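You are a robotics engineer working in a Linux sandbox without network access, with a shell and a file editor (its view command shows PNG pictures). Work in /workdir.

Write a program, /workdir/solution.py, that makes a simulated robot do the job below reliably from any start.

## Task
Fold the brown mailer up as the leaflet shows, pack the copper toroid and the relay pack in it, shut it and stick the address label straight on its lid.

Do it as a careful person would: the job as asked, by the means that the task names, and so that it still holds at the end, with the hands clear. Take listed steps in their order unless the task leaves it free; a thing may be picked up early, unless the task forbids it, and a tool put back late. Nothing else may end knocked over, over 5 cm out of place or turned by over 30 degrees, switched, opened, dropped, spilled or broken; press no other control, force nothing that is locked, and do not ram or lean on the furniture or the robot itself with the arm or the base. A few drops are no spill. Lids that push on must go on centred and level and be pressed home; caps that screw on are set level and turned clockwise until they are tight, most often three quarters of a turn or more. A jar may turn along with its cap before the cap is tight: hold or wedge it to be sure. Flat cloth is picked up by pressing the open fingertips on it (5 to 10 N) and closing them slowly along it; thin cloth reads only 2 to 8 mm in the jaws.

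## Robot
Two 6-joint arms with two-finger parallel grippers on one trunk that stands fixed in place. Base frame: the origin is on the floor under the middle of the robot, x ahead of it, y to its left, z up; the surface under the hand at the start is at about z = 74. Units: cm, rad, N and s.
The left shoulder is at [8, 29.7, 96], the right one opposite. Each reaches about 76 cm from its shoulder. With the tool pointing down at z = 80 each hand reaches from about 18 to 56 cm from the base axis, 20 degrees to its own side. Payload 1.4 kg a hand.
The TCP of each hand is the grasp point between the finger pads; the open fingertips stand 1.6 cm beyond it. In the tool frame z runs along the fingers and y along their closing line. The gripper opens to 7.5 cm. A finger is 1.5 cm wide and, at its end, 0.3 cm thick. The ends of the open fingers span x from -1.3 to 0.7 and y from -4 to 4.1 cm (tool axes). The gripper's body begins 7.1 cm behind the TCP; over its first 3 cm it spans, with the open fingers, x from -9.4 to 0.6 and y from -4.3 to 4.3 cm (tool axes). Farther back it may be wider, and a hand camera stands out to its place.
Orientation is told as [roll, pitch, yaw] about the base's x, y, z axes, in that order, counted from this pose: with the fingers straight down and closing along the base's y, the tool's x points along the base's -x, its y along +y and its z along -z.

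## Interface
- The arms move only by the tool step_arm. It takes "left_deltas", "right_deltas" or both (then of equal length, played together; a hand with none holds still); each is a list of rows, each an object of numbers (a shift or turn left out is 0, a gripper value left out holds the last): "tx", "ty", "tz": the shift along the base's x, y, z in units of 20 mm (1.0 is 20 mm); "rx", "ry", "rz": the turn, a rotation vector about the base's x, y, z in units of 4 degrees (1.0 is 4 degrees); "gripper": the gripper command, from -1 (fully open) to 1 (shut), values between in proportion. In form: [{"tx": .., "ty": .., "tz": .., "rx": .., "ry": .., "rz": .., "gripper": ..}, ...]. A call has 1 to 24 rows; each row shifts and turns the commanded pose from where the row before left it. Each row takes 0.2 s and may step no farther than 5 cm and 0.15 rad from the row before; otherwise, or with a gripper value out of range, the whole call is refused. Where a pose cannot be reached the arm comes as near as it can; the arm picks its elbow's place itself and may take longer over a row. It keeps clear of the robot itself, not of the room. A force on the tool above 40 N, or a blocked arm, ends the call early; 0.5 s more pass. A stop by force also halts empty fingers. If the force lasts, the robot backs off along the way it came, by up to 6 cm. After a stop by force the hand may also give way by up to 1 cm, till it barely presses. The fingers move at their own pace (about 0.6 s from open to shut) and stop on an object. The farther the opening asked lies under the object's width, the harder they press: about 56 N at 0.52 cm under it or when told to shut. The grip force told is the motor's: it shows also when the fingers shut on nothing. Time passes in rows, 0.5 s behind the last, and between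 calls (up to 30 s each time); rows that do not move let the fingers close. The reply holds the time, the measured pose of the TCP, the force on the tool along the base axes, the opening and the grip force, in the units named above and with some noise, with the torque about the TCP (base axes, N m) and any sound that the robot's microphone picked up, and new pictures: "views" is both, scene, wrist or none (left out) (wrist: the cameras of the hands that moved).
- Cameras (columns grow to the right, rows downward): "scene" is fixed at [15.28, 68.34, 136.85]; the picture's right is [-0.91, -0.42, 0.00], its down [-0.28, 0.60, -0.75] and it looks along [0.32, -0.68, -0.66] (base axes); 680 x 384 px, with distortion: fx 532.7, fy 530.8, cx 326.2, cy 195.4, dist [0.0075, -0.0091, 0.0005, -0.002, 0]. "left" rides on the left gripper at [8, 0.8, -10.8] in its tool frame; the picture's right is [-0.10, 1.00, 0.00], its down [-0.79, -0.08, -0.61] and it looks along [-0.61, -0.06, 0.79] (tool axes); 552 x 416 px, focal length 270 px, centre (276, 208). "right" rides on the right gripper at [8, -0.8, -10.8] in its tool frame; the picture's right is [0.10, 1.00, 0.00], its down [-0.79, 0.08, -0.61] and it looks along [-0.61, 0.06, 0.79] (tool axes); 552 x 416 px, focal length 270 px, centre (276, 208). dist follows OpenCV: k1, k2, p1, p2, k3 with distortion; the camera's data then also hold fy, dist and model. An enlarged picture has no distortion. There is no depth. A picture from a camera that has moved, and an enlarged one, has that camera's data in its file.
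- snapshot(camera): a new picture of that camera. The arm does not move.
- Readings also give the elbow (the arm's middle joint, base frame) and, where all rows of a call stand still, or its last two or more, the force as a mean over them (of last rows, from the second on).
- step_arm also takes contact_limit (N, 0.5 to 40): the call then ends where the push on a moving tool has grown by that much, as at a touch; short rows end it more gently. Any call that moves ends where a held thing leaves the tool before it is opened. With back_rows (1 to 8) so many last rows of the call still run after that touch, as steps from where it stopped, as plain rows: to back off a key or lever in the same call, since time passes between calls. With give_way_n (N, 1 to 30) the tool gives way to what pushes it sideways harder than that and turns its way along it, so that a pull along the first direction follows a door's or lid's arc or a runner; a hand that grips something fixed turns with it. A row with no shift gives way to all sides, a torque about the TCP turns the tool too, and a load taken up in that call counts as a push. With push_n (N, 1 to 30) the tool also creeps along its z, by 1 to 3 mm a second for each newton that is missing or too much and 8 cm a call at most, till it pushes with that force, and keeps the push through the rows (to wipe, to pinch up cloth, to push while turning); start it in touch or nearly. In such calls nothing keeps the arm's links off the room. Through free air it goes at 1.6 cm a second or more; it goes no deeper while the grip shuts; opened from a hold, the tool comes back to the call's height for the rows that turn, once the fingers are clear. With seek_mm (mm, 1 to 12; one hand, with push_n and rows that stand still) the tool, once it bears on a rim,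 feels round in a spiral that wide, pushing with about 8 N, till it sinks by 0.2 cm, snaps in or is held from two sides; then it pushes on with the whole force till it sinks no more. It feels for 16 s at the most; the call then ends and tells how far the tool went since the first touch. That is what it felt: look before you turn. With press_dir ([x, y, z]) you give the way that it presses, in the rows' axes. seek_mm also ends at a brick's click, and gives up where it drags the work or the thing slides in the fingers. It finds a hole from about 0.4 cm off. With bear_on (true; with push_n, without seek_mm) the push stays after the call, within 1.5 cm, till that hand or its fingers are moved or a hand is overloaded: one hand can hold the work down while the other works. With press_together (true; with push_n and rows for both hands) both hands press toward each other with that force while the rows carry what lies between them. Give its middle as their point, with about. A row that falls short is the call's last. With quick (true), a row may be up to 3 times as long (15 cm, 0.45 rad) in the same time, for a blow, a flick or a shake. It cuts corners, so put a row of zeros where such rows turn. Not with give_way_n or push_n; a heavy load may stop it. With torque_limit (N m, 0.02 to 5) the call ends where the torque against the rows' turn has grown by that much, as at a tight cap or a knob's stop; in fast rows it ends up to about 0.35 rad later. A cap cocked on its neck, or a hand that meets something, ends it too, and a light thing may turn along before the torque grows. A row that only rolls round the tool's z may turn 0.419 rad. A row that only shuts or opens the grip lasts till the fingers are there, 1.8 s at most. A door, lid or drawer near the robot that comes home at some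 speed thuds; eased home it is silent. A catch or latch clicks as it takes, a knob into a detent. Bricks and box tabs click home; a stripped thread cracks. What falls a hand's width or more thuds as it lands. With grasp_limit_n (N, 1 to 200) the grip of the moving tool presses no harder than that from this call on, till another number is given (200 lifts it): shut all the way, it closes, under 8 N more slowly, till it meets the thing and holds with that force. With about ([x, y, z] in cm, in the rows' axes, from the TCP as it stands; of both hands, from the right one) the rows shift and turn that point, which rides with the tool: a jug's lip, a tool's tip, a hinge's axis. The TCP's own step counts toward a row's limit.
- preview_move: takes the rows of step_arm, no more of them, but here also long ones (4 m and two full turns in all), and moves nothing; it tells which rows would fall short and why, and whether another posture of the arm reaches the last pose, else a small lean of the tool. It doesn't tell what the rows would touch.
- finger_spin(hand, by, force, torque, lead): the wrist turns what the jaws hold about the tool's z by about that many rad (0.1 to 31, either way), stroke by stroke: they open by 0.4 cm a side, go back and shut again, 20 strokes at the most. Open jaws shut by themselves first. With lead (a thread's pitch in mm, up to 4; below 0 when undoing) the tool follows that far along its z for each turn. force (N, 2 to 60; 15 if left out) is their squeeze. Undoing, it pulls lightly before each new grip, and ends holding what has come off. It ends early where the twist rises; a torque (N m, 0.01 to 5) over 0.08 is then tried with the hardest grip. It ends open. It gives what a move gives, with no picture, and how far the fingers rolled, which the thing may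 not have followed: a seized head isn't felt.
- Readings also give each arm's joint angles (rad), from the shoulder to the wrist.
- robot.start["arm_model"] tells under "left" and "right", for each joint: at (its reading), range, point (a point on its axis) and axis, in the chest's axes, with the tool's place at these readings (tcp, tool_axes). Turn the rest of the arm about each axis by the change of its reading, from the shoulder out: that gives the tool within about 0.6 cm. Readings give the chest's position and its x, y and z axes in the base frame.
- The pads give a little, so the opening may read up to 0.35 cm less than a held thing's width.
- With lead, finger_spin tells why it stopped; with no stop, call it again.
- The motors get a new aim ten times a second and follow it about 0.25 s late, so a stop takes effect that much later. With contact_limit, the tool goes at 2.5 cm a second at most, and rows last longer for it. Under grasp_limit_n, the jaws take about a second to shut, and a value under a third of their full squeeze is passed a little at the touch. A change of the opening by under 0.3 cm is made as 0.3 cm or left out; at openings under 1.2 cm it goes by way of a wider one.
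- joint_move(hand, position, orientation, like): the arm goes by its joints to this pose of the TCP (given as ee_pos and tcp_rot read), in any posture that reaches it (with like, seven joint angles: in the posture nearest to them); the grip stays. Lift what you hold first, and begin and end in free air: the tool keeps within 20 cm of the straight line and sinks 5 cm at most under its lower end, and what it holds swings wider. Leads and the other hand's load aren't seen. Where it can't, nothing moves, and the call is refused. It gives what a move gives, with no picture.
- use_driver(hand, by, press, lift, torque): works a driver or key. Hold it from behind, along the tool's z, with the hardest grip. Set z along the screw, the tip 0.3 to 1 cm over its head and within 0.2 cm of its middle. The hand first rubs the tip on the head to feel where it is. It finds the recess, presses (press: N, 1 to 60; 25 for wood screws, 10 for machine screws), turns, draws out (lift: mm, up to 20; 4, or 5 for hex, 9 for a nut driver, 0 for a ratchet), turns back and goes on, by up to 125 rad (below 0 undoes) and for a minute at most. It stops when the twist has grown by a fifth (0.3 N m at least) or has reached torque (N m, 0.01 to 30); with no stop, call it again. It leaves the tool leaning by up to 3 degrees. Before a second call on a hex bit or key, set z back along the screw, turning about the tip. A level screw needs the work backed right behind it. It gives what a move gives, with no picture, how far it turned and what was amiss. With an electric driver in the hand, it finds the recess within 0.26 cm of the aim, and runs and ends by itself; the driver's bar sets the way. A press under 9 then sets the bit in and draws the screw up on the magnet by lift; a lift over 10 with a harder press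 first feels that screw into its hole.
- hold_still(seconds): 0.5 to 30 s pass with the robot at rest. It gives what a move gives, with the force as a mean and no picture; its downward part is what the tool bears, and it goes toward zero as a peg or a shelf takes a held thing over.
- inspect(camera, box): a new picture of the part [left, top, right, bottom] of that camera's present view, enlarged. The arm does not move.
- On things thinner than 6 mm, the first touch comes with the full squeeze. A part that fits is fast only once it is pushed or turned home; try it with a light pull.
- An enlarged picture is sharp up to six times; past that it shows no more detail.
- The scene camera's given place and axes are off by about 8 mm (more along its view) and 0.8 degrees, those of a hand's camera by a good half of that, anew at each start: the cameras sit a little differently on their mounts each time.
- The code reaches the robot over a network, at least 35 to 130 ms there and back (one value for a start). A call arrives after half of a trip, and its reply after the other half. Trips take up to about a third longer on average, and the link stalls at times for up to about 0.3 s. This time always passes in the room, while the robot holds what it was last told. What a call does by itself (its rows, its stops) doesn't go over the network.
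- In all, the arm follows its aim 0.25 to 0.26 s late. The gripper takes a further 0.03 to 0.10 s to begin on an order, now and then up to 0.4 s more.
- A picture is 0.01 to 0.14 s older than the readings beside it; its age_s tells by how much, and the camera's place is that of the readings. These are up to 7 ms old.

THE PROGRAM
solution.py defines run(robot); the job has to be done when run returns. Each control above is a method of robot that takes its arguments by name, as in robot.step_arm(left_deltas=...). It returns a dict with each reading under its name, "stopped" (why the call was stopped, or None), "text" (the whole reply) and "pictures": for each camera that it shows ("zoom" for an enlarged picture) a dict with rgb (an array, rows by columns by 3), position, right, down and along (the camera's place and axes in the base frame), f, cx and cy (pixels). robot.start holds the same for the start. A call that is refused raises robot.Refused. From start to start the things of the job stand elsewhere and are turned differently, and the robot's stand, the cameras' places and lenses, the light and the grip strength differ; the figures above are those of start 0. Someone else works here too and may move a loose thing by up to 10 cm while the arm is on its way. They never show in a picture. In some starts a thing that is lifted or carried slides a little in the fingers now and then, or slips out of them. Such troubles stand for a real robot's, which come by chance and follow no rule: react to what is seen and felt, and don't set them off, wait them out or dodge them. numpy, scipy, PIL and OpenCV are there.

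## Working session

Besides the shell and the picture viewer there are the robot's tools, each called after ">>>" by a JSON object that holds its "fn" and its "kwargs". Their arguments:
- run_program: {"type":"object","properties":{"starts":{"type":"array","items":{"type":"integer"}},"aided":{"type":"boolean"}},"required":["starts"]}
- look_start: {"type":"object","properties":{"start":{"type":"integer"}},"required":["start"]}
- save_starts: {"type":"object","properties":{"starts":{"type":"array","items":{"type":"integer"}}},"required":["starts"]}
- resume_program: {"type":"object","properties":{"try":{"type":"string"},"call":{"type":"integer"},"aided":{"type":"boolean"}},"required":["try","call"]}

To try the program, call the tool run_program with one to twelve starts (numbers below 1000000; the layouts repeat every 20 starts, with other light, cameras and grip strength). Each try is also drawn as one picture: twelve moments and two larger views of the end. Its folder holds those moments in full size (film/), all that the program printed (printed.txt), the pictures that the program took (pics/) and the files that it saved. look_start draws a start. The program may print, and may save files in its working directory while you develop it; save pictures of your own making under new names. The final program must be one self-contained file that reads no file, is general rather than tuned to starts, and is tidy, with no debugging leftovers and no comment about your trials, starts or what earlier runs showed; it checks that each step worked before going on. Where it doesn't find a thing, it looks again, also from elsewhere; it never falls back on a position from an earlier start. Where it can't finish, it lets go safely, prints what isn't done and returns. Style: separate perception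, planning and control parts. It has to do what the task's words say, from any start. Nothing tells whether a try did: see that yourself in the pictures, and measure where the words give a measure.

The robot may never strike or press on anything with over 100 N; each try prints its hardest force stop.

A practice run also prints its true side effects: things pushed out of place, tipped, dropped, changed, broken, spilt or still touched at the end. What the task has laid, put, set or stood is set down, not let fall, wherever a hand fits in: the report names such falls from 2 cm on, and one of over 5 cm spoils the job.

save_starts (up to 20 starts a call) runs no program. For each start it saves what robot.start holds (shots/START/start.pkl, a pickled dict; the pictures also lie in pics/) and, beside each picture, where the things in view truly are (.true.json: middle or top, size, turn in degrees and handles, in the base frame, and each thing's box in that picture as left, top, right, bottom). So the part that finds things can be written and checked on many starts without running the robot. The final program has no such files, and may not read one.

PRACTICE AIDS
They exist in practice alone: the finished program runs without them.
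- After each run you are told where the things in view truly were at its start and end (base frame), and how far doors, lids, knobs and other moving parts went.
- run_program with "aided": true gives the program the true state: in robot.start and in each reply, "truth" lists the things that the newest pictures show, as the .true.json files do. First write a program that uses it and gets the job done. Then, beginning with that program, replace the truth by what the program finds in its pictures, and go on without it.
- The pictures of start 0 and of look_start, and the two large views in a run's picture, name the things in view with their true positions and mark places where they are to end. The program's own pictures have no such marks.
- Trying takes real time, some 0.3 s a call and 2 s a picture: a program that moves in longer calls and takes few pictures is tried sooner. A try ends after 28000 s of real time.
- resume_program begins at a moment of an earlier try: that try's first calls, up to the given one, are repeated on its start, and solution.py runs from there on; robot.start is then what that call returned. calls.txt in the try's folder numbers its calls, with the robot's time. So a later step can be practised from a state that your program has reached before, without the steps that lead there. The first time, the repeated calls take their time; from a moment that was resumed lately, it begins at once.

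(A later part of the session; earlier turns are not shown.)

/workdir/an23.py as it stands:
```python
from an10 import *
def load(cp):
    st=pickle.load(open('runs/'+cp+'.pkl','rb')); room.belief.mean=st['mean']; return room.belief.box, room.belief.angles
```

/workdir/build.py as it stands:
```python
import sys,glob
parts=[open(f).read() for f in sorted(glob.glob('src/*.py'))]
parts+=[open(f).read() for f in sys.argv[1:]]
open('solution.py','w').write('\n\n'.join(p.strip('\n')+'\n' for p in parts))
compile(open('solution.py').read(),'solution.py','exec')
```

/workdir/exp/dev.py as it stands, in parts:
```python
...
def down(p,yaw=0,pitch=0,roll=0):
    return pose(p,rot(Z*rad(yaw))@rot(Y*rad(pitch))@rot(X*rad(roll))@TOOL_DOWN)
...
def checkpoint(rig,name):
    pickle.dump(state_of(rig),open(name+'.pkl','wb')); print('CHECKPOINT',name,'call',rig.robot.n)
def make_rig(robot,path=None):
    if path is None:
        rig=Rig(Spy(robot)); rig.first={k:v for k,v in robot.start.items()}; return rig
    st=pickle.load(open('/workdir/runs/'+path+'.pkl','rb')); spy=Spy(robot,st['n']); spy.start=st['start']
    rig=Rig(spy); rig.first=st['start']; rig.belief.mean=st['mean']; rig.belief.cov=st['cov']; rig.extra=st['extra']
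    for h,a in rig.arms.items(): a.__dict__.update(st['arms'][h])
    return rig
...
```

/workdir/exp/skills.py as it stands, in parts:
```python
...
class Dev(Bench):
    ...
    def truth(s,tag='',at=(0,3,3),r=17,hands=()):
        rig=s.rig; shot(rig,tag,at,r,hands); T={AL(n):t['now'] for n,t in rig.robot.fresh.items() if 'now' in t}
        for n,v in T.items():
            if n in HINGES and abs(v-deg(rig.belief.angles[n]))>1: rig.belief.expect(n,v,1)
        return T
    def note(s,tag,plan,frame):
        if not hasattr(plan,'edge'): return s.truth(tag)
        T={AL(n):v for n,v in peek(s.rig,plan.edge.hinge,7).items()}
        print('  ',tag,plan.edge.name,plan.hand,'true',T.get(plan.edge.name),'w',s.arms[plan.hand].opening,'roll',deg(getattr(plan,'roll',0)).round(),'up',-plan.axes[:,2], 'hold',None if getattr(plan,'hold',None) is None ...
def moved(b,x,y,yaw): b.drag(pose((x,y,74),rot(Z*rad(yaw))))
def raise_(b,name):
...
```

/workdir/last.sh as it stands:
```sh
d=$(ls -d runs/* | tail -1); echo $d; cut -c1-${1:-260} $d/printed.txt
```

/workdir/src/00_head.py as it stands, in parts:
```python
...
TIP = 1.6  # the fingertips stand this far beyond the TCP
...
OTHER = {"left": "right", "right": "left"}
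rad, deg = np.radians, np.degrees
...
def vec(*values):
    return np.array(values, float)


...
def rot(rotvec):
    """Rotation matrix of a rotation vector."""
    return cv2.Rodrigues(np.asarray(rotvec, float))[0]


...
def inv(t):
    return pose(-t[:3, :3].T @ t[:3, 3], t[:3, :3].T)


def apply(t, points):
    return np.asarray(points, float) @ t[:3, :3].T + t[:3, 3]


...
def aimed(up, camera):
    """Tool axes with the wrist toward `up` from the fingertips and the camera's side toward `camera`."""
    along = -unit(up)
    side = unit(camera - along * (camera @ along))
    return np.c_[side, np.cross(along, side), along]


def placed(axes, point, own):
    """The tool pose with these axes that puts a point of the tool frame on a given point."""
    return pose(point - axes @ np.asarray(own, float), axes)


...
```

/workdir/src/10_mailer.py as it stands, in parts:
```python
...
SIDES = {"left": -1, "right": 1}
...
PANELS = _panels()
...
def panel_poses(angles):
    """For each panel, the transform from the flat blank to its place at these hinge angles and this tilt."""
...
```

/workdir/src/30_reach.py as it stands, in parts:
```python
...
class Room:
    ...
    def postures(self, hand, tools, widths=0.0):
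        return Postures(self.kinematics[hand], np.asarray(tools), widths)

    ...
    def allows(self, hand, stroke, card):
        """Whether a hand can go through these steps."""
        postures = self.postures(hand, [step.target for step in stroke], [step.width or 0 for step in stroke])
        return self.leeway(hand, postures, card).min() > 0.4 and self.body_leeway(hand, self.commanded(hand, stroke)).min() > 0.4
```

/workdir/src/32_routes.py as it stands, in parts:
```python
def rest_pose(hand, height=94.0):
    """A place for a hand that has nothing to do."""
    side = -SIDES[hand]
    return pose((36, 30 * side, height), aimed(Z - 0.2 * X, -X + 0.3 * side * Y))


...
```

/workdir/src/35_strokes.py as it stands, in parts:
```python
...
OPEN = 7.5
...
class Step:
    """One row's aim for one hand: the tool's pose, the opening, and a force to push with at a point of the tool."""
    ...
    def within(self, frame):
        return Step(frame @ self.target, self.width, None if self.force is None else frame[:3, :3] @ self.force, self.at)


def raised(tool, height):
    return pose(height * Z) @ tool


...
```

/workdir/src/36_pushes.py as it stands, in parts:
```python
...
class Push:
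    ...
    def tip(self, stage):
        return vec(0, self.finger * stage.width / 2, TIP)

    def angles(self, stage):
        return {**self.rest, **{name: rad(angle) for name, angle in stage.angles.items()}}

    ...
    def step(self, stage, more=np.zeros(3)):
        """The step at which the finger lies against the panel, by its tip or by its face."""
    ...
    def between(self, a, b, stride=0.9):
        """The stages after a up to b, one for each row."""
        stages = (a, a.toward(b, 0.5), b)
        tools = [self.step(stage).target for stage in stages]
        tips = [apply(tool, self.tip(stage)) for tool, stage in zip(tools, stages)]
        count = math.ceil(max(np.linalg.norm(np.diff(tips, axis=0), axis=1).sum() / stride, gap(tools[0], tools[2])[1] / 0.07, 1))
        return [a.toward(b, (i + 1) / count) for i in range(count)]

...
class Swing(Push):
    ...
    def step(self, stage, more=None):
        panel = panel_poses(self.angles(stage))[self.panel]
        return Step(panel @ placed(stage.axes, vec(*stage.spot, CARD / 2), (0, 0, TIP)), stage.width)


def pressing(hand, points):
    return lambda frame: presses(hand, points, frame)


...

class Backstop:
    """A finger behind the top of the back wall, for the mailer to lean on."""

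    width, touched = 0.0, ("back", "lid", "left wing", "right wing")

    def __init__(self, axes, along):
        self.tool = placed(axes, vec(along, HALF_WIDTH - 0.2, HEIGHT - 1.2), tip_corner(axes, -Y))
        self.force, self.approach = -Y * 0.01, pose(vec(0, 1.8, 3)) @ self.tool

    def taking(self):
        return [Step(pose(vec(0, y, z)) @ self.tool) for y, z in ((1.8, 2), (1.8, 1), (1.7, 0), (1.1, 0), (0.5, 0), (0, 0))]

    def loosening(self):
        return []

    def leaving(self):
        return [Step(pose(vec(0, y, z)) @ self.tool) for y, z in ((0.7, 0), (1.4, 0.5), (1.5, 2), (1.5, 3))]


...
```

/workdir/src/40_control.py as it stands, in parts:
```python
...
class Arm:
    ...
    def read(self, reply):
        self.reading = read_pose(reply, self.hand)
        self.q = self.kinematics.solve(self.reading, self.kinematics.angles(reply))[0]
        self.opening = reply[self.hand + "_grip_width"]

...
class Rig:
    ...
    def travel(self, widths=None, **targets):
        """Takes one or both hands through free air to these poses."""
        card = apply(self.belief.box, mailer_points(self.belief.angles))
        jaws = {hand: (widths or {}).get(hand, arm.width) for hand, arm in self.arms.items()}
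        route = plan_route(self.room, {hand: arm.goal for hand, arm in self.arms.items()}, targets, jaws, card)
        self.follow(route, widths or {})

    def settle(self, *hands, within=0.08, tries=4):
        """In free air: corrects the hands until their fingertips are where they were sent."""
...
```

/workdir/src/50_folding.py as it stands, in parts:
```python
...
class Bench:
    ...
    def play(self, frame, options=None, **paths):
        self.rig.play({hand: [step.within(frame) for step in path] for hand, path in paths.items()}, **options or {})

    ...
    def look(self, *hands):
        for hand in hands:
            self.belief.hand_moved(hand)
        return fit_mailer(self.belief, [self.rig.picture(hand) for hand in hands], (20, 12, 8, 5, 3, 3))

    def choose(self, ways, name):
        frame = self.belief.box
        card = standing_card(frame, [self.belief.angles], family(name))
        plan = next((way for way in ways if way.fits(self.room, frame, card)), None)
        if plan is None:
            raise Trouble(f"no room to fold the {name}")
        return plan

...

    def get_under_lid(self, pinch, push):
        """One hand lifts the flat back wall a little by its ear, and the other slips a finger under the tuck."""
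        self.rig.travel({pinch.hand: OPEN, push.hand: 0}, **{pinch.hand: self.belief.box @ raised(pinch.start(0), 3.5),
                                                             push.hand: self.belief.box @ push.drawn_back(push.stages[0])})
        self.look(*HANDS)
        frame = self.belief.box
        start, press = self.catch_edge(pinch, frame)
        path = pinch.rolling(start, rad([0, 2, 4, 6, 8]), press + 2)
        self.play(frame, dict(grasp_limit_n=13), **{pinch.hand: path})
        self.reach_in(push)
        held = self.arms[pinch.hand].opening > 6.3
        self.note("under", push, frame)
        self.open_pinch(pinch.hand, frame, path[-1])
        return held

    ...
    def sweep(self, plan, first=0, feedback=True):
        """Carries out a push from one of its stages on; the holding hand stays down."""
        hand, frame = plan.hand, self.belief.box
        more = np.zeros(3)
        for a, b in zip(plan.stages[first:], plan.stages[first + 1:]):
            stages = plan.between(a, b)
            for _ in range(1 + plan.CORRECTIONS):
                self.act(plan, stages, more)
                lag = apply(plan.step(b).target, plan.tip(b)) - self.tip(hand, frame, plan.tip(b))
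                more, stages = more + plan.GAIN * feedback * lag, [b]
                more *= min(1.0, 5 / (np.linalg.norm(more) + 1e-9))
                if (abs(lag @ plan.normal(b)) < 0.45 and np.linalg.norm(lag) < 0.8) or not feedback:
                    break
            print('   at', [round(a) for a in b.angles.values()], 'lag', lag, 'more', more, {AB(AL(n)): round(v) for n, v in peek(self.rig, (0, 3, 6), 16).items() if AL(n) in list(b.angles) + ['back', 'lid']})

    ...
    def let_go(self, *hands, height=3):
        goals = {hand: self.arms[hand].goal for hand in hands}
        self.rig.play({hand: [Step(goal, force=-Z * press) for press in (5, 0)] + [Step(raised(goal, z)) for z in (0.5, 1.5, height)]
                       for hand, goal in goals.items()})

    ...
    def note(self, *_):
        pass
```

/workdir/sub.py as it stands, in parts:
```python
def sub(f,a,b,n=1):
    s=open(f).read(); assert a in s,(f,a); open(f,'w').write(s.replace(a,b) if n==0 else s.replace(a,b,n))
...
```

```bash
cd /workdir
cat sub.py; python3 - <<'E'
s=open('/workdir/src/36_pushes.py').read()
i=s.index('class Backstop:')
open('/workdir/old/lead_backstop.py','w').write(s[i:])
s=s[:i]+'''class Shutting:
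    """Shuts the lid with one open hand: its front finger bends the tuck in, the other closes on the lid behind it,
    the wedge so held is led in behind the front wall, and the rear finger presses the lid down."""

    REACH, BENT, FIRST, ENTERED = 3.6, 110, 9, 64  # the front finger's place on the tuck; angles of the tuck and the lid

    def __init__(self, hand, angles, side, back, camera):
        self.hand, self.rest = hand, angles
        self.upright = aimed(Z + SIDES[hand] * X * math.tan(rad(side)), camera * X)
        corner = vec(0.55 * np.sign(-self.upright[2, 0]), 0, TIP)
        self.tip = lambda way, width: corner + Y * way * np.sign(self.upright[1, 1]) * width / 2
        lid, tuck, crease = deg(angles["lid"]), deg(angles["tuck"]), PANELS["tuck"][1][1]
        spot = vec(0, crease + self.REACH, 0)
        on_tuck = lambda state, lean, width, off=0: placed(
            self.axes(lean), apply(self.panels(*state)["tuck"], spot) + off * Z, self.tip(-1, width))
        self.approach = on_tuck((lid, tuck), back, 5.6, 3)
        self.bending = [Step(on_tuck((lid, tuck), back, 5.6, off), 5.6) for off in (2, 1.2, 0.6, 0.1)]
        self.bending += [Step(on_tuck((lid + (self.FIRST - lid) * k, tuck + (self.BENT - tuck) * k), back, 5.6), 5.6,
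                              -Z * (0.8 + 2.4 * k), self.tip(-1, 5.6)) for k in np.linspace(0.15, 1, 7)]
        panels = self.panels(self.FIRST, self.BENT)
        front = apply(inv(panels["lid"]) @ panels["tuck"], spot)
        across = panels["lid"][:3, :3].T @ rot(X * rad(back)) @ Y
        self.span = -front[2] / across[2]
        rear = front + self.span * across
        wedged = lambda angle: Step(on_tuck((angle, self.BENT), back + angle - self.FIRST, self.span), 0, -Z * 3.2)
        self.squeezing = [wedged(self.FIRST)] * 7
        self.leading = [wedged(angle) for angle in np.linspace(self.FIRST, self.ENTERED, 15)]
        on_lid = lambda angle, lean, width, force: Step(placed(
            self.axes(lean), apply(self.panels(angle, 90)["lid"], rear), self.tip(1, width)), width, -Z * force, self.tip(1, width))
        lean = back + self.ENTERED - self.FIRST
        self.pressing = [on_lid(self.ENTERED + 10 * k, lean * (1 - k), self.span + (OPEN - self.span) * k * k, 4)
                         for k in np.linspace(0.15, 1, 7)]
        self.pressing += [on_lid(angle, 0, OPEN, force) for angle, force in ((78, 5), (82, 6), (86, 8), (90, 10), (90, 13), (90, 13))]

    def axes(self, lean):
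        return rot(X * rad(lean)) @ self.upright

    def panels(self, lid, tuck):
        return panel_poses({**self.rest, "lid": rad(lid), "tuck": rad(tuck)})

    def fits(self, room, frame, _):
        stroke = [Step(self.approach, 5.6)] + self.bending[::3] + self.leading[::4] + self.pressing[::3]
        return room.allows(self.hand, [step.within(frame) for step in stroke], None)


def shuttings(angles):
    return (Shutting(hand, angles, side, back, camera * SIDES[hand]) for back in (-25, -18, -10) for side in (15, 28, 40)
            for hand in HANDS for camera in (-1, 1))
'''
open('/workdir/src/36_pushes.py','w').write(s)
E
cat > an21.py <<'E'
from an23 import *
F,B=load('098_start14/tuck')
for p,k in zip(shuttings(B),[(b,s,h,c) for b in (-25,-18,-10) for s in (15,28,40) for h in HANDS for c in (-1,1)]):
    st=[Step(p.approach,5.6)]+p.bending+p.leading+p.pressing
    P=room.postures(p.hand,[F@s.target for s in st])
    print(k,'span %.2f'%p.span,deg(P.margin).min().round(),deg(P.margin).argmin(),deg(P.q[deg(P.margin).argmin()]).round(),p.fits(room,F,None))
E
python3 an21.py
```

```text
def sub(f,a,b,n=1):
    s=open(f).read(); assert a in s,(f,a); open(f,'w').write(s.replace(a,b) if n==0 else s.replace(a,b,n))
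def between(f,a,b,new):
    s=open(f).read(); i=s.index(a); j=s.index(b,i) if b else len(s); open(f,'w').write(s[:i]+new+s[j:])
(-25, 15, 'left', -1) span 4.14 -33.0 0 [ 30.  71.  14. 113.  67. 112.] False
(-25, 15, 'left', 1) span 4.14 -33.0 0 [ 38.  70.  14. 111.  65. -60.] False
(-25, 15, 'right', -1) span 4.14 -16.0 30 [ 38.  19. 126.  15.  88. 134.] False
(-25, 15, 'right', 1) span 4.14 -33.0 0 [ 29.  68.  14. 109.  63. -52.] False
(-25, 28, 'left', -1) span 4.14 -33.0 0 [ 27.  72.  14. 108.  56. 111.] False
(-25, 28, 'left', 1) span 4.14 -33.0 0 [ 34.  70.  14. 106.  54. -61.] False
(-25, 28, 'right', -1) span 4.14 -14.0 37 [ 30.  23. 130.   9.  68. 132.] False
(-25, 28, 'right', 1) span 4.14 -33.0 0 [ 25.  67.  14. 103.  53. -51.] False
(-25, 40, 'left', -1) span 4.14 -2.0 0 [ 24.  59.  44.  88.  45. 111.] False
(-25, 40, 'left', 1) span 4.14 -33.0 0 [ 31.  70.  14. 101.  44. -60.] False
(-25, 40, 'right', -1) span 4.14 -14.0 37 [ 26.  26. 137.  -9.  58. 132.] False
(-25, 40, 'right', 1) span 4.14 9.0 0 [ 22.  46.  56.  75.  44. -49.] True
(-18, 15, 'left', -1) span 3.86 -33.0 0 [ 31.  69.  14. 108.  69. 113.] False
(-18, 15, 'left', 1) span 3.86 -33.0 0 [ 39.  68.  14. 106.  68. -59.] False
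(-18, 15, 'right', -1) span 3.86 -17.0 30 [ 39.  17. 129.  12.  91. 135.] False
(-18, 15, 'right', 1) span 3.86 -33.0 0 [ 31.  66.  14. 105.  67. -50.] False
(-18, 28, 'left', -1) span 3.86 -14.0 0 [ 27.  61.  33.  94.  58. 112.] False
(-18, 28, 'left', 1) span 3.86 -33.0 0 [ 35.  67.  14. 101.  57. -59.] False
(-18, 28, 'right', -1) span 3.86 -15.0 37 [ 31.  22. 131.   8.  69. 133.] False
(-18, 28, 'right', 1) span 3.86 -3.0 0 [ 27.  50.  43.  83.  57. -50.] False
(-18, 40, 'left', -1) span 3.86 -0.0 37 [ 31.  34. 121.   8.  54. 118.] False
(-18, 40, 'left', 1) span 3.86 -33.0 0 [ 31.  68.  14.  96.  47. -59.] False
(-18, 40, 'right', -1) span 3.86 -14.0 37 [ 27.  25. 139.  -9.  58. 132.] False
(-18, 40, 'right', 1) span 3.86 19.0 0 [ 23.  39.  66.  65.  48. -48.] True
(-10, 15, 'left', -1) span 3.66 -28.0 0 [ 32.  64.  18. 100.  72. 115.] False
(-10, 15, 'left', 1) span 3.66 -33.0 0 [ 40.  66.  14. 101.  72. -57.] False
(-10, 15, 'right', -1) span 3.66 -18.0 31 [ 39.  17. 128.  15.  89. 136.] False
(-10, 15, 'right', 1) span 3.66 -20.0 0 [ 32.  57.  26.  94.  72. -48.] False
(-10, 28, 'left', -1) span 3.66 -2.0 37 [ 35.  31. 116.  19.  65. 120.] False
(-10, 28, 'left', 1) span 3.66 -33.0 0 [ 36.  65.  14.  96.  61. -58.] False
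(-10, 28, 'right', -1) span 3.66 -15.0 37 [ 32.  22. 132.   7.  69. 133.] False
(-10, 28, 'right', 1) span 3.66 12.0 0 [ 28.  40.  58.  71.  62. -48.] True
(-10, 40, 'left', -1) span 3.66 -1.0 37 [ 31.  33. 122.   7.  54. 119.] False
(-10, 40, 'left', 1) span 3.66 -8.0 0 [ 32.  53.  39.  77.  50. -58.] False
(-10, 40, 'right', -1) span 3.66 -15.0 37 [ 27.  24. 140. -10.  59. 133.] False
(-10, 40, 'right', 1) span 3.66 25.0 26 [ 50.  20. 150. -47.  97. -53.] True
```

```bash
cd /workdir && python3 - <<'E'
from sub import *
sub('src/50_folding.py','''    def get_under_lid(self''','''    def shut(self):
        """Leads the creased tuck in behind the front wall and presses the lid down."""
        plan = self.choose(shuttings(self.belief.angles), "tuck")
        hand, other = plan.hand, OTHER[plan.hand]
        self.rig.travel({hand: 5.6}, **{hand: self.belief.box @ plan.approach, other: rest_pose(other)})
        self.rig.settle(hand, within=0.15, tries=2)
        self.look(hand)
        frame = self.belief.box
        self.play(frame, **{hand: plan.bending})
        self.note("bent", plan, frame)
        self.play(frame, dict(grasp_limit_n=5.5), **{hand: plan.squeezing})
        self.note("wedged", plan, frame)
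        self.play(frame, **{hand: plan.leading[:9]})
        self.note("half", plan, frame)
        self.play(frame, **{hand: plan.leading[9:]})
        self.note("led", plan, frame)
        self.play(frame, dict(grasp_limit_n=200), **{hand: plan.pressing[:7]})
        self.note("opened", plan, frame)
        self.play(frame, **{hand: plan.pressing[7:]})
        self.note("pressed", plan, frame)
        self.let_go(hand)

    def get_under_lid(self''')
sub('exp/skills.py',"        if not hasattr(plan,'edge'): return s.truth(tag)","""        if not hasattr(plan,'edge'):
            a=s.arms[plan.hand]; B=inv(s.belief.box)
            print('     lag',(apply(B@a.goal,[0,0,TIP])-apply(B@a.tool,[0,0,TIP])),'tip',apply(B@a.tool,[0,0,TIP]),'w',a.opening,s.rig.reply[plan.hand+'_finger_force'],'clicks',s.rig.clicks)
            return s.truth(tag)""")
E
cat > exp/e61.py <<'E'
def run(robot):
    rig=make_rig(robot,'098_start14/tuck'); b=Dev(rig); A=lambda:rig.belief.angles
    b.shut(); b.truth('shut'); checkpoint(rig,'shut')
E
python3 build.py exp/dev.py exp/skills.py exp/e61.py
```

```text
(no output)
```

>>> {"fn": "resume_program", "kwargs": {"try": "098_start14", "call": 397, "aided": true}}

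```text
start 14: the program ran to its end; ended at 718 s after 19 calls; force stops 0; side effects: none; picture: runs/101_start14/film.png
truly, at the start (base frame, cm): brown mailer middle [38.2, 2.4, 74.1], turned -85.0 degrees; copper toroid middle [48.5, 26.3, 74.8], turned 20.0 degrees; brown mailer inside top [38.6, 2.4, 74.3], turned -85.0 degrees; relay pack middle [32.5, 27.2, 74.8], turned -124.0 degrees; address label middle [57.9, -29.0, 81.6], turned -109.0 degrees; brown mailer left wall top middle [36.9, 17.1, 74.1], turned to -0.0 degrees (shut 90.0, open 0.0); brown mailer left inner wall middle [36.7, 20.1, 74.1], turned to -0.0 degrees (shut 90.0, open 0.0); brown mailer left outer wall middle [37.2, 14.0, 74.1], turned to -0.0 degrees (shut 90.0, open 0.0); brown mailer right front ear middle [32.0, -8.7, 74.1], turned to -0.0 degrees (shut 90.0, open 0.0); brown mailer left front ear middle [30.2, 12.1, 74.1], turned to -0.0 degrees (shut 90.0, open 0.0); brown mailer front wall middle [31.0, 1.7, 74.1], turned to 0.0 degrees (shut 90.0, open 0.0); brown mailer left back ear middle [44.5, 13.4, 74.1], turned to 0.0 degrees (shut 90.0, open 0.0); brown mailer right outer wall middle [39.3, -9.2, 74.1], turned to -0.0 degrees (shut 90.0, open 0.0); brown mailer right wall top middle [39.5, -12.4, 74.1], turned to -0.0 degrees (shut 90.0, open 0.0); brown mailer right inner wall middle [39.8, -15.4, 74.1], turned to -0.0 degrees (shut 90.0, open 0.0); brown mailer left lid wing middle [51.8, 13.3, 74.1], turned to 0.0 degrees (shut 90.0, open 0.0)
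truly, at the end (base frame, cm): brown mailer middle [35.0, -1.8, 74.1], turned -98.0 degrees; copper toroid middle [48.5, 26.3, 74.8], turned 20.0 degrees; brown mailer inside top [35.4, -1.9, 74.3], turned -98.0 degrees; relay pack middle [32.5, 27.2, 74.8], turned -124.0 degrees; address label middle [57.9, -29.0, 81.6], turned -109.0 degrees; brown mailer tuck flap middle [35.5, -1.9, 87.4], turned to 99.2 degrees (shut 90.0, open 0.0); brown mailer lid middle [38.7, -2.3, 84.0], turned to 12.8 degrees (shut 90.0, open 0.0); brown mailer right lid wing middle [35.7, -9.8, 83.6], turned to 87.9 degrees (shut 90.0, open 0.0); brown mailer back wall middle [39.6, -2.4, 77.0], turned to 89.6 degrees (shut 90.0, open 0.0); brown mailer right wall top middle [33.9, -10.3, 79.8], turned to 80.6 degrees (shut 90.0, open 0.0); brown mailer front wall middle [30.5, -1.2, 76.9], turned to 89.5 degrees (shut 90.0, open 0.0); brown mailer left lid wing middle [37.7, 5.6, 83.6], turned to 88.7 degrees (shut 90.0, open 0.0); brown mailer right inner wall middle [34.0, -9.9, 77.1], turned to 98.6 degrees (shut 90.0, open 0.0); brown mailer right outer wall middle [33.9, -10.6, 77.0], turned to 89.6 degrees (shut 90.0, open 0.0); brown mailer left wall top middle [36.2, 6.6, 79.8], turned to 82.1 degrees (shut 90.0, open 0.0); brown mailer right front ear middle [31.3, -9.9, 76.8], turned to 89.4 degrees (shut 90.0, open 0.0)
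truly, parts that move: brown mailer left wall top turns from 90 (shut) to 0 (open) degrees: -0 at the start, -0 to 82.1 on the way, 82.1 at the end; brown mailer left inner wall turns from 90 (shut) to 0 (open) degrees: -0 at the start, -0 to 97.1 on the way, 97.1 at the end; brown mailer left outer wall turns from 90 (shut) to 0 (open) degrees: -0 at the start, -0 to 89.5 on the way, 89.5 at the end; brown mailer right front ear turns from 90 (shut) to 0 (open) degrees: -0 at the start, -0 to 89.4 on the way, 89.4 at the end; brown mailer left front ear turns from 90 (shut) to 0 (open) degrees: -0 at the start, -0 to -0 on the way, -0 at the end; brown mailer front wall turns from 90 (shut) to 0 (open) degrees: 0 at the start, 0 to 89.5 on the way, 89.5 at the end; brown mailer left back ear turns from 90 (shut) to 0 (open) degrees: 0 at the start, 0 to 0 on the way, 0 at the end; brown mailer right outer wall turns from 90 (shut) to 0 (open) degrees: -0 at the start, -0 to 89.6 on the way, 89.6 at the end
1 look n 74 box 38.86 -3.09 -98.1 true [39.0, -3.1, 74.1] -98.0 0 back=89/88 front=89/88 li=97/97 lo=89/88 lt=82/81 lg=88/89 lid=-1/0 rfe=89/89 ri=98/98 rg=88/88 tuck=60/59 t 700.8
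     lag [ 0.07  0.18 -0.04] tip [-0.36  2.98 12.05] w 5.57 0.6 clicks 0
2 bent [38.9, -3.1, 74.1] -98.0 0 bw=90 fw=89 liw=97 llw=88 lwt=82 lid=11 riw=98 rlw=88 row=89 rwt=80 tf=108
     lag [-0.37 -0.06  1.02] tip [-0.03  2.36 11.  ] w 2.29 2.8 clicks 0
3 wedged [37.2, -3.2, 74.3] -97.0 2 bw=90 fw=89 liw=97 llw=88 lwt=82 rbe=89 riw=98 rlw=88 rwt=80 tf=151
     lag [-0.29 -0.53 -0.56] tip [-0.13 -0.18 10.54] w 0.72 22.2 clicks 0
4 half [35.7, -2.8, 74.1] -100.0 0 bw=91 fw=89 liw=97 llw=88 lwt=82 lid=9 rbe=89 riw=98 rlw=88 rwt=80 tf=172
     lag [ 1.08 -1.16 -1.87] tip [-1.54 -0.78  9.47] w 0.72 22.0 clicks 0
5 led [37.5, -1.4, 74.1] -101.0 0 bw=91 fw=89 liw=97 llw=88 lwt=82 lid=34 riw=98 rlw=88 row=89 rwt=80 tf=172
     lag [ 0.02 -1.96 -0.8 ] tip [-0.52 -2.33  8.48] w 7.51 0.0 clicks 0
6 opened [36.4, -1.8, 74.5] -101.0 4 bw=90 fw=89 llw=88 lwt=82 lid=9 rfe=89 riw=98 rlw=87 row=89 rwt=80 tf=107
     lag [-0.02 -3.03 -1.3 ] tip [-0.29 -1.21  7.55] w 7.51 0.1 clicks 0
7 pressed [36.6, -1.8, 75.6] -101.0 18 bw=89 fw=89 llw=88 lwt=82 lid=31 rfe=89 riw=98 rlw=87 row=89 rwt=80 tf=107
8 shut [35.0, -1.8, 74.1] -98.0 0 bw=89 fw=89 llw=88 lwt=82 lid=12 rfe=89 riw=98 rlw=87 row=89 rwt=80 tf=99
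CHECKPOINT shut call 416
```

```bash
cd /workdir
python3 - <<'E'
from sub import *
between('src/36_pushes.py','    REACH, BENT','    def axes(self, lean)','''    REACH, WIDE = 3.6, 5.6  # of the fingertips beyond the tuck's crease, and their opening at first

    def __init__(self, hand, angles, side, back):
        self.hand, self.rest = hand, angles
        self.upright = aimed(Z + SIDES[hand] * X * math.tan(rad(side)), SIDES[hand] * X)
        start, bent, wedged, entered = vec(deg(angles["lid"]), deg(angles["tuck"])), vec(9, 106), vec(13, 132), vec(66, 132)
        lean = lambda state: state[0] + state[1] / 2 - 90
        span = 2 * self.REACH * math.cos(rad(wedged[1] / 2))
        mixes = lambda a, b, count: np.linspace(a, b, count + 1)[1:]
        self.approach = raised(self.step("tuck", start, back, self.WIDE).target, 3)
        self.bending = [Step(raised(self.approach, -down), self.WIDE) for down in (1, 1.8, 2.4, 2.9)]
        self.bending += [self.step("tuck", row[:2], back, self.WIDE, row[2]) for row in mixes([*start, 0.8], [*bent, 3], 7)]
        self.bending += [self.step("tuck", row[:2], *row[2:], 2.6)
                         for row in mixes([*bent, back, self.WIDE], [*wedged, lean(wedged), span], 6)]
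        self.leading = [self.step("tuck", state, lean(state), span, 2.6) for state in mixes(wedged, entered, 15)]
        self.pressing = [self.step("lid", (entered[0] + 9 * k, 90), lean(entered) * (1 - k), span + (OPEN - span) * k * k, 3)
                         for k in mixes(0, 1, 9)]
        self.pressing += [self.step("lid", (lid, 90), 0, OPEN, force) for lid, force in ((79, 5), (83, 6), (87, 8), (90, 10), (90, 13), (90, 13))]

    def step(self, panel, state, lean, width, force=0.0):
        """The step with a fingertip on the tuck or the lid, at these angles of the two; the wrist leans to the front."""
        way, axes = 1 if panel == "tuck" else -1, rot(X * rad(lean)) @ self.upright
        place = panel_poses({**self.rest, "lid": rad(state[0]), "tuck": rad(state[1])})[panel]
        tip = vec(0.6, -way * np.sign(self.upright[1, 1]) * width / 2, TIP)
        return Step(placed(axes, apply(place, (PANELS["tuck"][1][1] + way * self.REACH) * Y), tip), width, -Z * force, tip)

''')
between('src/36_pushes.py','    def axes(self, lean)','    def fits(self, room, frame, _):\n        stroke = [Step(self.approach, 5.6)]','')
between('src/36_pushes.py','    return (Shutting(hand','','''    return (Shutting(hand, angles, side, back) for back in (-25, -18, -10) for side in (15, 28, 40) for hand in HANDS)
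''')
sub('src/36_pushes.py','[Step(self.approach, 5.6)]','[Step(self.approach, self.WIDE)]')
between('src/50_folding.py','        self.note("bent", plan, frame)','        self.let_go(hand)\n\n    def get_under','''        self.note("wedged", plan, frame)
        self.play(frame, **{hand: plan.leading[:9]})
        self.note("half", plan, frame)
        self.play(frame, **{hand: plan.leading[9:]})
        self.note("led", plan, frame)
        self.play(frame, **{hand: plan.pressing[:9]})
        self.note("opened", plan, frame)
        self.play(frame, **{hand: plan.pressing[9:]})
        self.note("pressed", plan, frame)
''')
sub('src/50_folding.py','self.rig.travel({hand: 5.6}','self.rig.travel({hand: plan.WIDE}')
E
cat > an21.py <<'E'
from an23 import *
F,B=load('098_start14/tuck')
for p,k in zip(shuttings(B),[(b,s,h) for b in (-25,-18,-10) for s in (15,28,40) for h in HANDS]):
    st=[Step(p.approach,5.6)]+p.bending+p.leading+p.pressing
    P=room.postures(p.hand,[F@s.target for s in st])
    print(k,deg(P.margin).min().round(),deg(P.margin).argmin(),deg(P.q[deg(P.margin).argmin()]).round(),p.fits(room,F,None))
p=next(p for p in shuttings(B) if p.fits(room,F,None))
for s in p.bending+p.leading+p.pressing: print(apply(s.target,[[.6,-s.width/2,TIP],[.6,s.width/2,TIP]]).ravel().round(2),round(s.width,2))
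E
python3 an21.py; python3 build.py exp/dev.py exp/skills.py exp/e61.py
```

```text
(-25, 15, 'left') -33.0 0 [ 38.  70.  14. 111.  65. -60.] False
(-25, 15, 'right') -33.0 0 [ 29.  68.  14. 109.  63. -52.] False
(-25, 28, 'left') -33.0 0 [ 34.  70.  14. 106.  54. -61.] False
(-25, 28, 'right') -33.0 0 [ 25.  67.  14. 103.  53. -51.] False
(-25, 40, 'left') -33.0 0 [ 31.  70.  14. 101.  44. -60.] False
(-25, 40, 'right') 9.0 0 [ 22.  46.  56.  75.  44. -49.] True
(-18, 15, 'left') -33.0 0 [ 39.  68.  14. 106.  68. -59.] False
(-18, 15, 'right') -33.0 0 [ 31.  66.  14. 105.  67. -50.] False
(-18, 28, 'left') -33.0 0 [ 35.  67.  14. 101.  57. -59.] False
(-18, 28, 'right') -4.0 0 [ 27.  50.  43.  84.  57. -50.] False
(-18, 40, 'left') -33.0 0 [ 31.  68.  14.  96.  47. -59.] False
(-18, 40, 'right') 19.0 0 [ 23.  39.  66.  65.  48. -48.] True
(-10, 15, 'left') -33.0 0 [ 40.  66.  14. 101.  72. -57.] False
(-10, 15, 'right') -21.0 0 [ 32.  58.  26.  94.  72. -48.] False
(-10, 28, 'left') -33.0 0 [ 36.  65.  14.  95.  61. -58.] False
(-10, 28, 'right') 11.0 0 [ 28.  41.  58.  71.  62. -48.] True
(-10, 40, 'left') -8.0 0 [ 32.  53.  38.  78.  50. -58.] False
(-10, 40, 'right') 28.0 32 [ 47.  21. 147. -43.  93. -52.] True
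[ 0.   7.  16.   0.   1.9 18.4] 5.6
[ 0.   7.  15.2  0.   1.9 17.6] 5.6
[ 0.   7.  14.6  0.   1.9 17. ] 5.6
[ 0.   7.  14.1  0.   1.9 16.5] 5.6
[ 0.   6.5 13.6  0.   1.5 15.9] 5.6
[ 0.   6.2 13.1  0.   1.1 15.5] 5.6
[ 0.   5.8 12.6  0.   0.8 15. ] 5.6
[ 0.   5.6 12.1  0.   0.5 14.5] 5.6
[ 0.   5.4 11.6  0.   0.3 13.9] 5.6
[ 0.   5.3 11.1  0.   0.2 13.4] 5.6
[ 0.   5.3 10.6  0.   0.2 12.9] 5.6
[ 0.   5.  10.7  0.   0.2 12.7] 5.15
[ 0.   4.7 10.7  0.   0.3 12.4] 4.71
[ 0.   4.4 10.8  0.   0.4 12.1] 4.26
[ 0.   4.1 10.8  0.   0.5 11.8] 3.82
[ 0.   3.9 10.8  0.   0.6 11.6] 3.37
[ 0.   3.6 10.8  0.   0.7 11.4] 2.93
[ 0.   3.3 10.7  0.   0.4 11.1] 2.93
[ 0.   3.  10.6  0.   0.1 10.8] 2.93
[ 0.   2.7 10.5  0.  -0.2 10.5] 2.93
[ 0.   2.4 10.4  0.  -0.5 10.2] 2.93
[ 0.   2.1 10.2  0.  -0.8  9.9] 2.93
[ 0.   1.8 10.1  0.  -1.1  9.6] 2.93
[ 0.   1.6  9.9  0.  -1.3  9.2] 2.93
[ 0.   1.3  9.7  0.  -1.5  8.8] 2.93
[ 0.   1.1  9.5  0.  -1.7  8.4] 2.93
[ 0.   0.8  9.2  0.  -1.8  8. ] 2.93
[ 0.   0.6  9.   0.  -2.   7.6] 2.93
[ 0.   0.4  8.7  0.  -2.1  7.2] 2.93
[ 0.   0.3  8.5  0.  -2.1  6.8] 2.93
[ 0.   0.1  8.2  0.  -2.2  6.4] 2.93
[ 0.  -0.1  7.9  0.  -2.2  6. ] 2.93
[ 0.   0.1  7.9  0.  -2.3  6.1] 2.98
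[ 0.   0.   7.8  0.  -2.6  6.1] 3.15
[ 0.  -0.   7.7  0.  -3.   6.1] 3.44
[ 0.  -0.1  7.6  0.  -3.6  6.1] 3.83
[ 0.  -0.1  7.5  0.  -4.2  6.2] 4.34
[ 0.  -0.1  7.5  0.  -4.9  6.3] 4.96
[ 0.  -0.1  7.4  0.  -5.8  6.5] 5.69
[ 0.  -0.2  7.3  0.  -6.7  6.8] 6.54
[ 0.  -0.2  7.2  0.  -7.7  7.2] 7.5
[ 0.  -0.3  6.9  0.  -7.8  6.9] 7.5
[ 0.  -0.4  6.5  0.  -7.9  6.5] 7.5
[ 0.  -0.4  6.2  0.  -7.9  6.2] 7.5
[ 0.  -0.4  5.9  0.  -7.9  5.9] 7.5
[ 0.  -0.4  5.9  0.  -7.9  5.9] 7.5
[ 0.  -0.4  5.9  0.  -7.9  5.9] 7.5
```

>>> {"fn": "resume_program", "kwargs": {"try": "098_start14", "call": 397, "aided": true}}

```text
start 14: the program ran to its end; ended at 717 s after 17 calls; force stops 0; side effects: order flap is still touched; picture: runs/102_start14/film.png
truly, at the start (base frame, cm): brown mailer middle [38.2, 2.4, 74.1], turned -85.0 degrees; copper toroid middle [48.5, 26.3, 74.8], turned 20.0 degrees; brown mailer inside top [38.6, 2.4, 74.3], turned -85.0 degrees; relay pack middle [32.5, 27.2, 74.8], turned -124.0 degrees; address label middle [57.9, -29.0, 81.6], turned -109.0 degrees; brown mailer left wall top middle [36.9, 17.1, 74.1], turned to -0.0 degrees (shut 90.0, open 0.0); brown mailer left inner wall middle [36.7, 20.1, 74.1], turned to -0.0 degrees (shut 90.0, open 0.0); brown mailer left outer wall middle [37.2, 14.0, 74.1], turned to -0.0 degrees (shut 90.0, open 0.0); brown mailer right front ear middle [32.0, -8.7, 74.1], turned to -0.0 degrees (shut 90.0, open 0.0); brown mailer left front ear middle [30.2, 12.1, 74.1], turned to -0.0 degrees (shut 90.0, open 0.0); brown mailer front wall middle [31.0, 1.7, 74.1], turned to 0.0 degrees (shut 90.0, open 0.0); brown mailer left back ear middle [44.5, 13.4, 74.1], turned to 0.0 degrees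 (shut 90.0, open 0.0); brown mailer right outer wall middle [39.3, -9.2, 74.1], turned to -0.0 degrees (shut 90.0, open 0.0); brown mailer right wall top middle [39.5, -12.4, 74.1], turned to -0.0 degrees (shut 90.0, open 0.0); brown mailer right inner wall middle [39.8, -15.4, 74.1], turned to -0.0 degrees (shut 90.0, open 0.0); brown mailer left lid wing middle [51.8, 13.3, 74.1], turned to 0.0 degrees (shut 90.0, open 0.0)
truly, at the end (base frame, cm): brown mailer middle [37.0, -2.9, 74.1], turned -97.0 degrees; copper toroid middle [48.5, 26.3, 74.8], turned 20.0 degrees; brown mailer inside top [37.4, -3.0, 74.3], turned -97.0 degrees; relay pack middle [32.5, 27.2, 74.8], turned -124.0 degrees; address label middle [57.9, -29.0, 81.6], turned -109.0 degrees; brown mailer tuck flap middle [33.0, -2.4, 84.1], turned to 80.5 degrees (shut 90.0, open 0.0); brown mailer lid middle [38.2, -3.1, 82.7], turned to 46.5 degrees (shut 90.0, open 0.0); brown mailer front wall middle [32.5, -2.3, 76.9], turned to 89.7 degrees (shut 90.0, open 0.0); brown mailer right lid wing middle [35.8, -10.6, 81.2], turned to 88.1 degrees (shut 90.0, open 0.0); brown mailer left lid wing middle [37.8, 4.8, 81.2], turned to 88.7 degrees (shut 90.0, open 0.0); brown mailer back wall middle [41.4, -3.5, 77.0], turned to 91.3 degrees (shut 90.0, open 0.0); brown mailer left wall top middle [38.1, 5.5, 79.8], turned to 82.1 degrees (shut 90.0, open 0.0); brown mailer right inner wall middle [36.0, -11.0, 77.1], turned to 98.4 degrees (shut 90.0, open 0.0); brown mailer left inner wall middle [38.0, 5.1, 77.1], turned to 97.1 degrees (shut 90.0, open 0.0); brown mailer right front ear middle [33.3, -11.0, 76.8], turned to 89.4 degrees (shut 90.0, open 0.0); brown mailer left front ear middle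 [35.5, 5.8, 76.8], turned to 89.4 degrees (shut 90.0, open 0.0)
truly, parts that move: brown mailer left wall top turns from 90 (shut) to 0 (open) degrees: -0 at the start, -0 to 82.1 on the way, 82.1 at the end; brown mailer left inner wall turns from 90 (shut) to 0 (open) degrees: -0 at the start, -0 to 97.1 on the way, 97.1 at the end; brown mailer left outer wall turns from 90 (shut) to 0 (open) degrees: -0 at the start, -0 to 89.5 on the way, 89.5 at the end; brown mailer right front ear turns from 90 (shut) to 0 (open) degrees: -0 at the start, -0 to 89.4 on the way, 89.4 at the end; brown mailer left front ear turns from 90 (shut) to 0 (open) degrees: -0 at the start, -0 to 89.4 on the way, 89.4 at the end; brown mailer front wall turns from 90 (shut) to 0 (open) degrees: 0 at the start, 0 to 89.7 on the way, 89.7 at the end; brown mailer left back ear turns from 90 (shut) to 0 (open) degrees: 0 at the start, 0 to 0 on the way, 0 at the end; brown mailer right outer wall turns from 90 (shut) to 0 (open) degrees: -0 at the start, -0 to 89.6 on the way, 89.6 at the end
1 look n 71 box 38.82 -3.09 -98.1 true [39.0, -3.1, 74.1] -98.0 0 back=89/88 front=89/88 li=97/97 lo=89/88 lt=82/81 lg=88/89 lid=-1/0 rfe=89/89 ri=98/98 rg=88/88 tuck=60/59 t 701.2
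     lag [ 0.15 -0.27 -0.01] tip [-0.64  2.52 11.49] w 2.78 1.6 clicks 0
2 wedged [38.7, -3.1, 74.1] -98.0 0 bw=91 fw=89 liw=97 llw=88 lwt=82 lid=5 riw=98 rlw=88 row=89 rwt=80 tf=138
     lag [ 0.31 -1.27 -0.78] tip [-0.77  0.84 10.09] w 2.81 3.0 clicks 0
3 half [38.6, -3.1, 74.1] -98.0 0 bw=91 fw=89 liw=97 llw=88 low=89 lwt=82 lid=20 riw=98 rlw=88 rwt=80 tf=148
     lag [ 0.25 -0.77 -0.86] tip [-0.75 -0.6   8.21] w 2.81 3.0 clicks 0
4 led [38.6, -3.0, 74.1] -98.0 0 bw=91 fw=89 liw=97 llw=88 low=89 lwt=82 lid=43 rfe=89 riw=98 rlw=88 tf=148
     lag [ 0.45 -0.98 -0.58] tip [-1.   -3.14  8.15] w 7.48 0.9 clicks 0
5 opened [38.2, -2.9, 74.1] -98.0 0 bw=91 fw=89 liw=97 llw=88 low=89 lwt=82 lid=51 rfe=89 riw=98 rlw=88 tf=85
     lag [ 0.19 -0.72  0.25] tip [-0.53 -3.31  6.03] w 7.51 1.6 clicks 0
6 pressed [37.4, -2.8, 74.1] -98.0 0 bw=91 fw=89 liw=97 llw=88 low=89 lwt=82 lid=78 riw=98 rlw=88 rwt=80 tf=75
7 shut [37.0, -2.9, 74.1] -97.0 0 bw=91 fw=89 liw=97 llw=88 lwt=82 lid=46 rfe=89 riw=98 rlw=88 row=89 tf=80
CHECKPOINT shut call 414
```

```bash
cd /workdir && ./last.sh 240
```

```text
runs/102_start14
1 look n 71 box 38.82 -3.09 -98.1 true [39.0, -3.1, 74.1] -98.0 0 back=89/88 front=89/88 li=97/97 lo=89/88 lt=82/81 lg=88/89 lid=-1/0 rfe=89/89 ri=98/98 rg=88/88 tuck=60/59 t 701.2
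     lag [ 0.15 -0.27 -0.01] tip [-0.64  2.52 11.49] w 2.78 1.6 clicks 0
2 wedged [38.7, -3.1, 74.1] -98.0 0 bw=91 fw=89 liw=97 llw=88 lwt=82 lid=5 riw=98 rlw=88 row=89 rwt=80 tf=138
     lag [ 0.31 -1.27 -0.78] tip [-0.77  0.84 10.09] w 2.81 3.0 clicks 0
3 half [38.6, -3.1, 74.1] -98.0 0 bw=91 fw=89 liw=97 llw=88 low=89 lwt=82 lid=20 riw=98 rlw=88 rwt=80 tf=148
     lag [ 0.25 -0.77 -0.86] tip [-0.75 -0.6   8.21] w 2.81 3.0 clicks 0
4 led [38.6, -3.0, 74.1] -98.0 0 bw=91 fw=89 liw=97 llw=88 low=89 lwt=82 lid=43 rfe=89 riw=98 rlw=88 tf=148
     lag [ 0.45 -0.98 -0.58] tip [-1.   -3.14  8.15] w 7.48 0.9 clicks 0
5 opened [38.2, -2.9, 74.1] -98.0 0 bw=91 fw=89 liw=97 llw=88 low=89 lwt=82 lid=51 rfe=89 riw=98 rlw=88 tf=85
     lag [ 0.19 -0.72  0.25] tip [-0.53 -3.31  6.03] w 7.51 1.6 clicks 0
6 pressed [37.4, -2.8, 74.1] -98.0 0 bw=91 fw=89 liw=97 llw=88 low=89 lwt=82 lid=78 riw=98 rlw=88 rwt=80 tf=75
7 shut [37.0, -2.9, 74.1] -97.0 0 bw=91 fw=89 liw=97 llw=88 lwt=82 lid=46 rfe=89 riw=98 rlw=88 row=89 tf=80
CHECKPOINT shut call 414
```

```bash
cd /workdir && python3 - <<'E'
from sub import *
between('src/36_pushes.py','        self.leading = [self.step(','        self.pressing += [','''        self.leading = [self.step("lid", (lid, 90), min(lid - 24, 32), np.interp(lid, [56, 73], [span, 3.3]), 4)
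                        for lid in mixes(wedged[0], 73, 18)]
        self.pressing = [self.step("lid", (73 + 6 * k, 90), 32 * (1 - k), 3.3 + (OPEN - 3.3) * k * k, 4) for k in mixes(0, 1, 9)]
''')
sub('src/36_pushes.py','((79, 5), (83, 6), (87, 8), (90, 10), (90, 13), (90, 13))','((83, 6), (87, 8), (90, 10), (90, 13), (90, 13))')
sub('src/36_pushes.py','start, bent, wedged, entered = vec(deg(angles["lid"]), deg(angles["tuck"])), vec(9, 106), vec(13, 132), vec(66, 132)','start, bent, wedged = vec(deg(angles["lid"]), deg(angles["tuck"])), vec(9, 106), vec(13, 132)')
between('src/50_folding.py','        self.play(frame, **{hand: plan.leading[:9]})','        self.let_go(hand)\n\n    def get_under','''        more = np.zeros(3)
        for tag, steps in (("half", plan.leading[:10]), ("led", plan.leading[10:]), ("opened", plan.pressing[:9])):
            more = self.track(hand, frame, steps, more)
            self.note(tag, plan, frame)
        self.play(frame, **{hand: plan.pressing[9:]})
        self.note("pressed", plan, frame)
''')
sub('src/50_folding.py','''    def shut(self):''','''    def track(self, hand, frame, steps, more):
        """Plays steps that push, then pushes harder while the fingertip trails; returns the force that it has added."""
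        last = steps[-1]
        for _ in range(3):
            self.play(frame, **{hand: [Step(step.target, step.width, step.force + more, step.at) for step in steps]})
            lag = apply(last.target, last.at) - self.tip(hand, frame, last.at)
            print("     track", lag, more)
            if np.linalg.norm(lag) < 0.4:
                break
            more, steps = more + 1.2 * lag, [last]
        return more

    def shut(self):''')
sub('src/50_folding.py','''        self.note("pressed", plan, frame)
        self.let_go(hand)''','''        self.note("pressed", plan, frame)
        self.let_go(hand, height=6)''')
E
python3 build.py exp/dev.py exp/skills.py exp/e61.py
```

```text
(no output)
```

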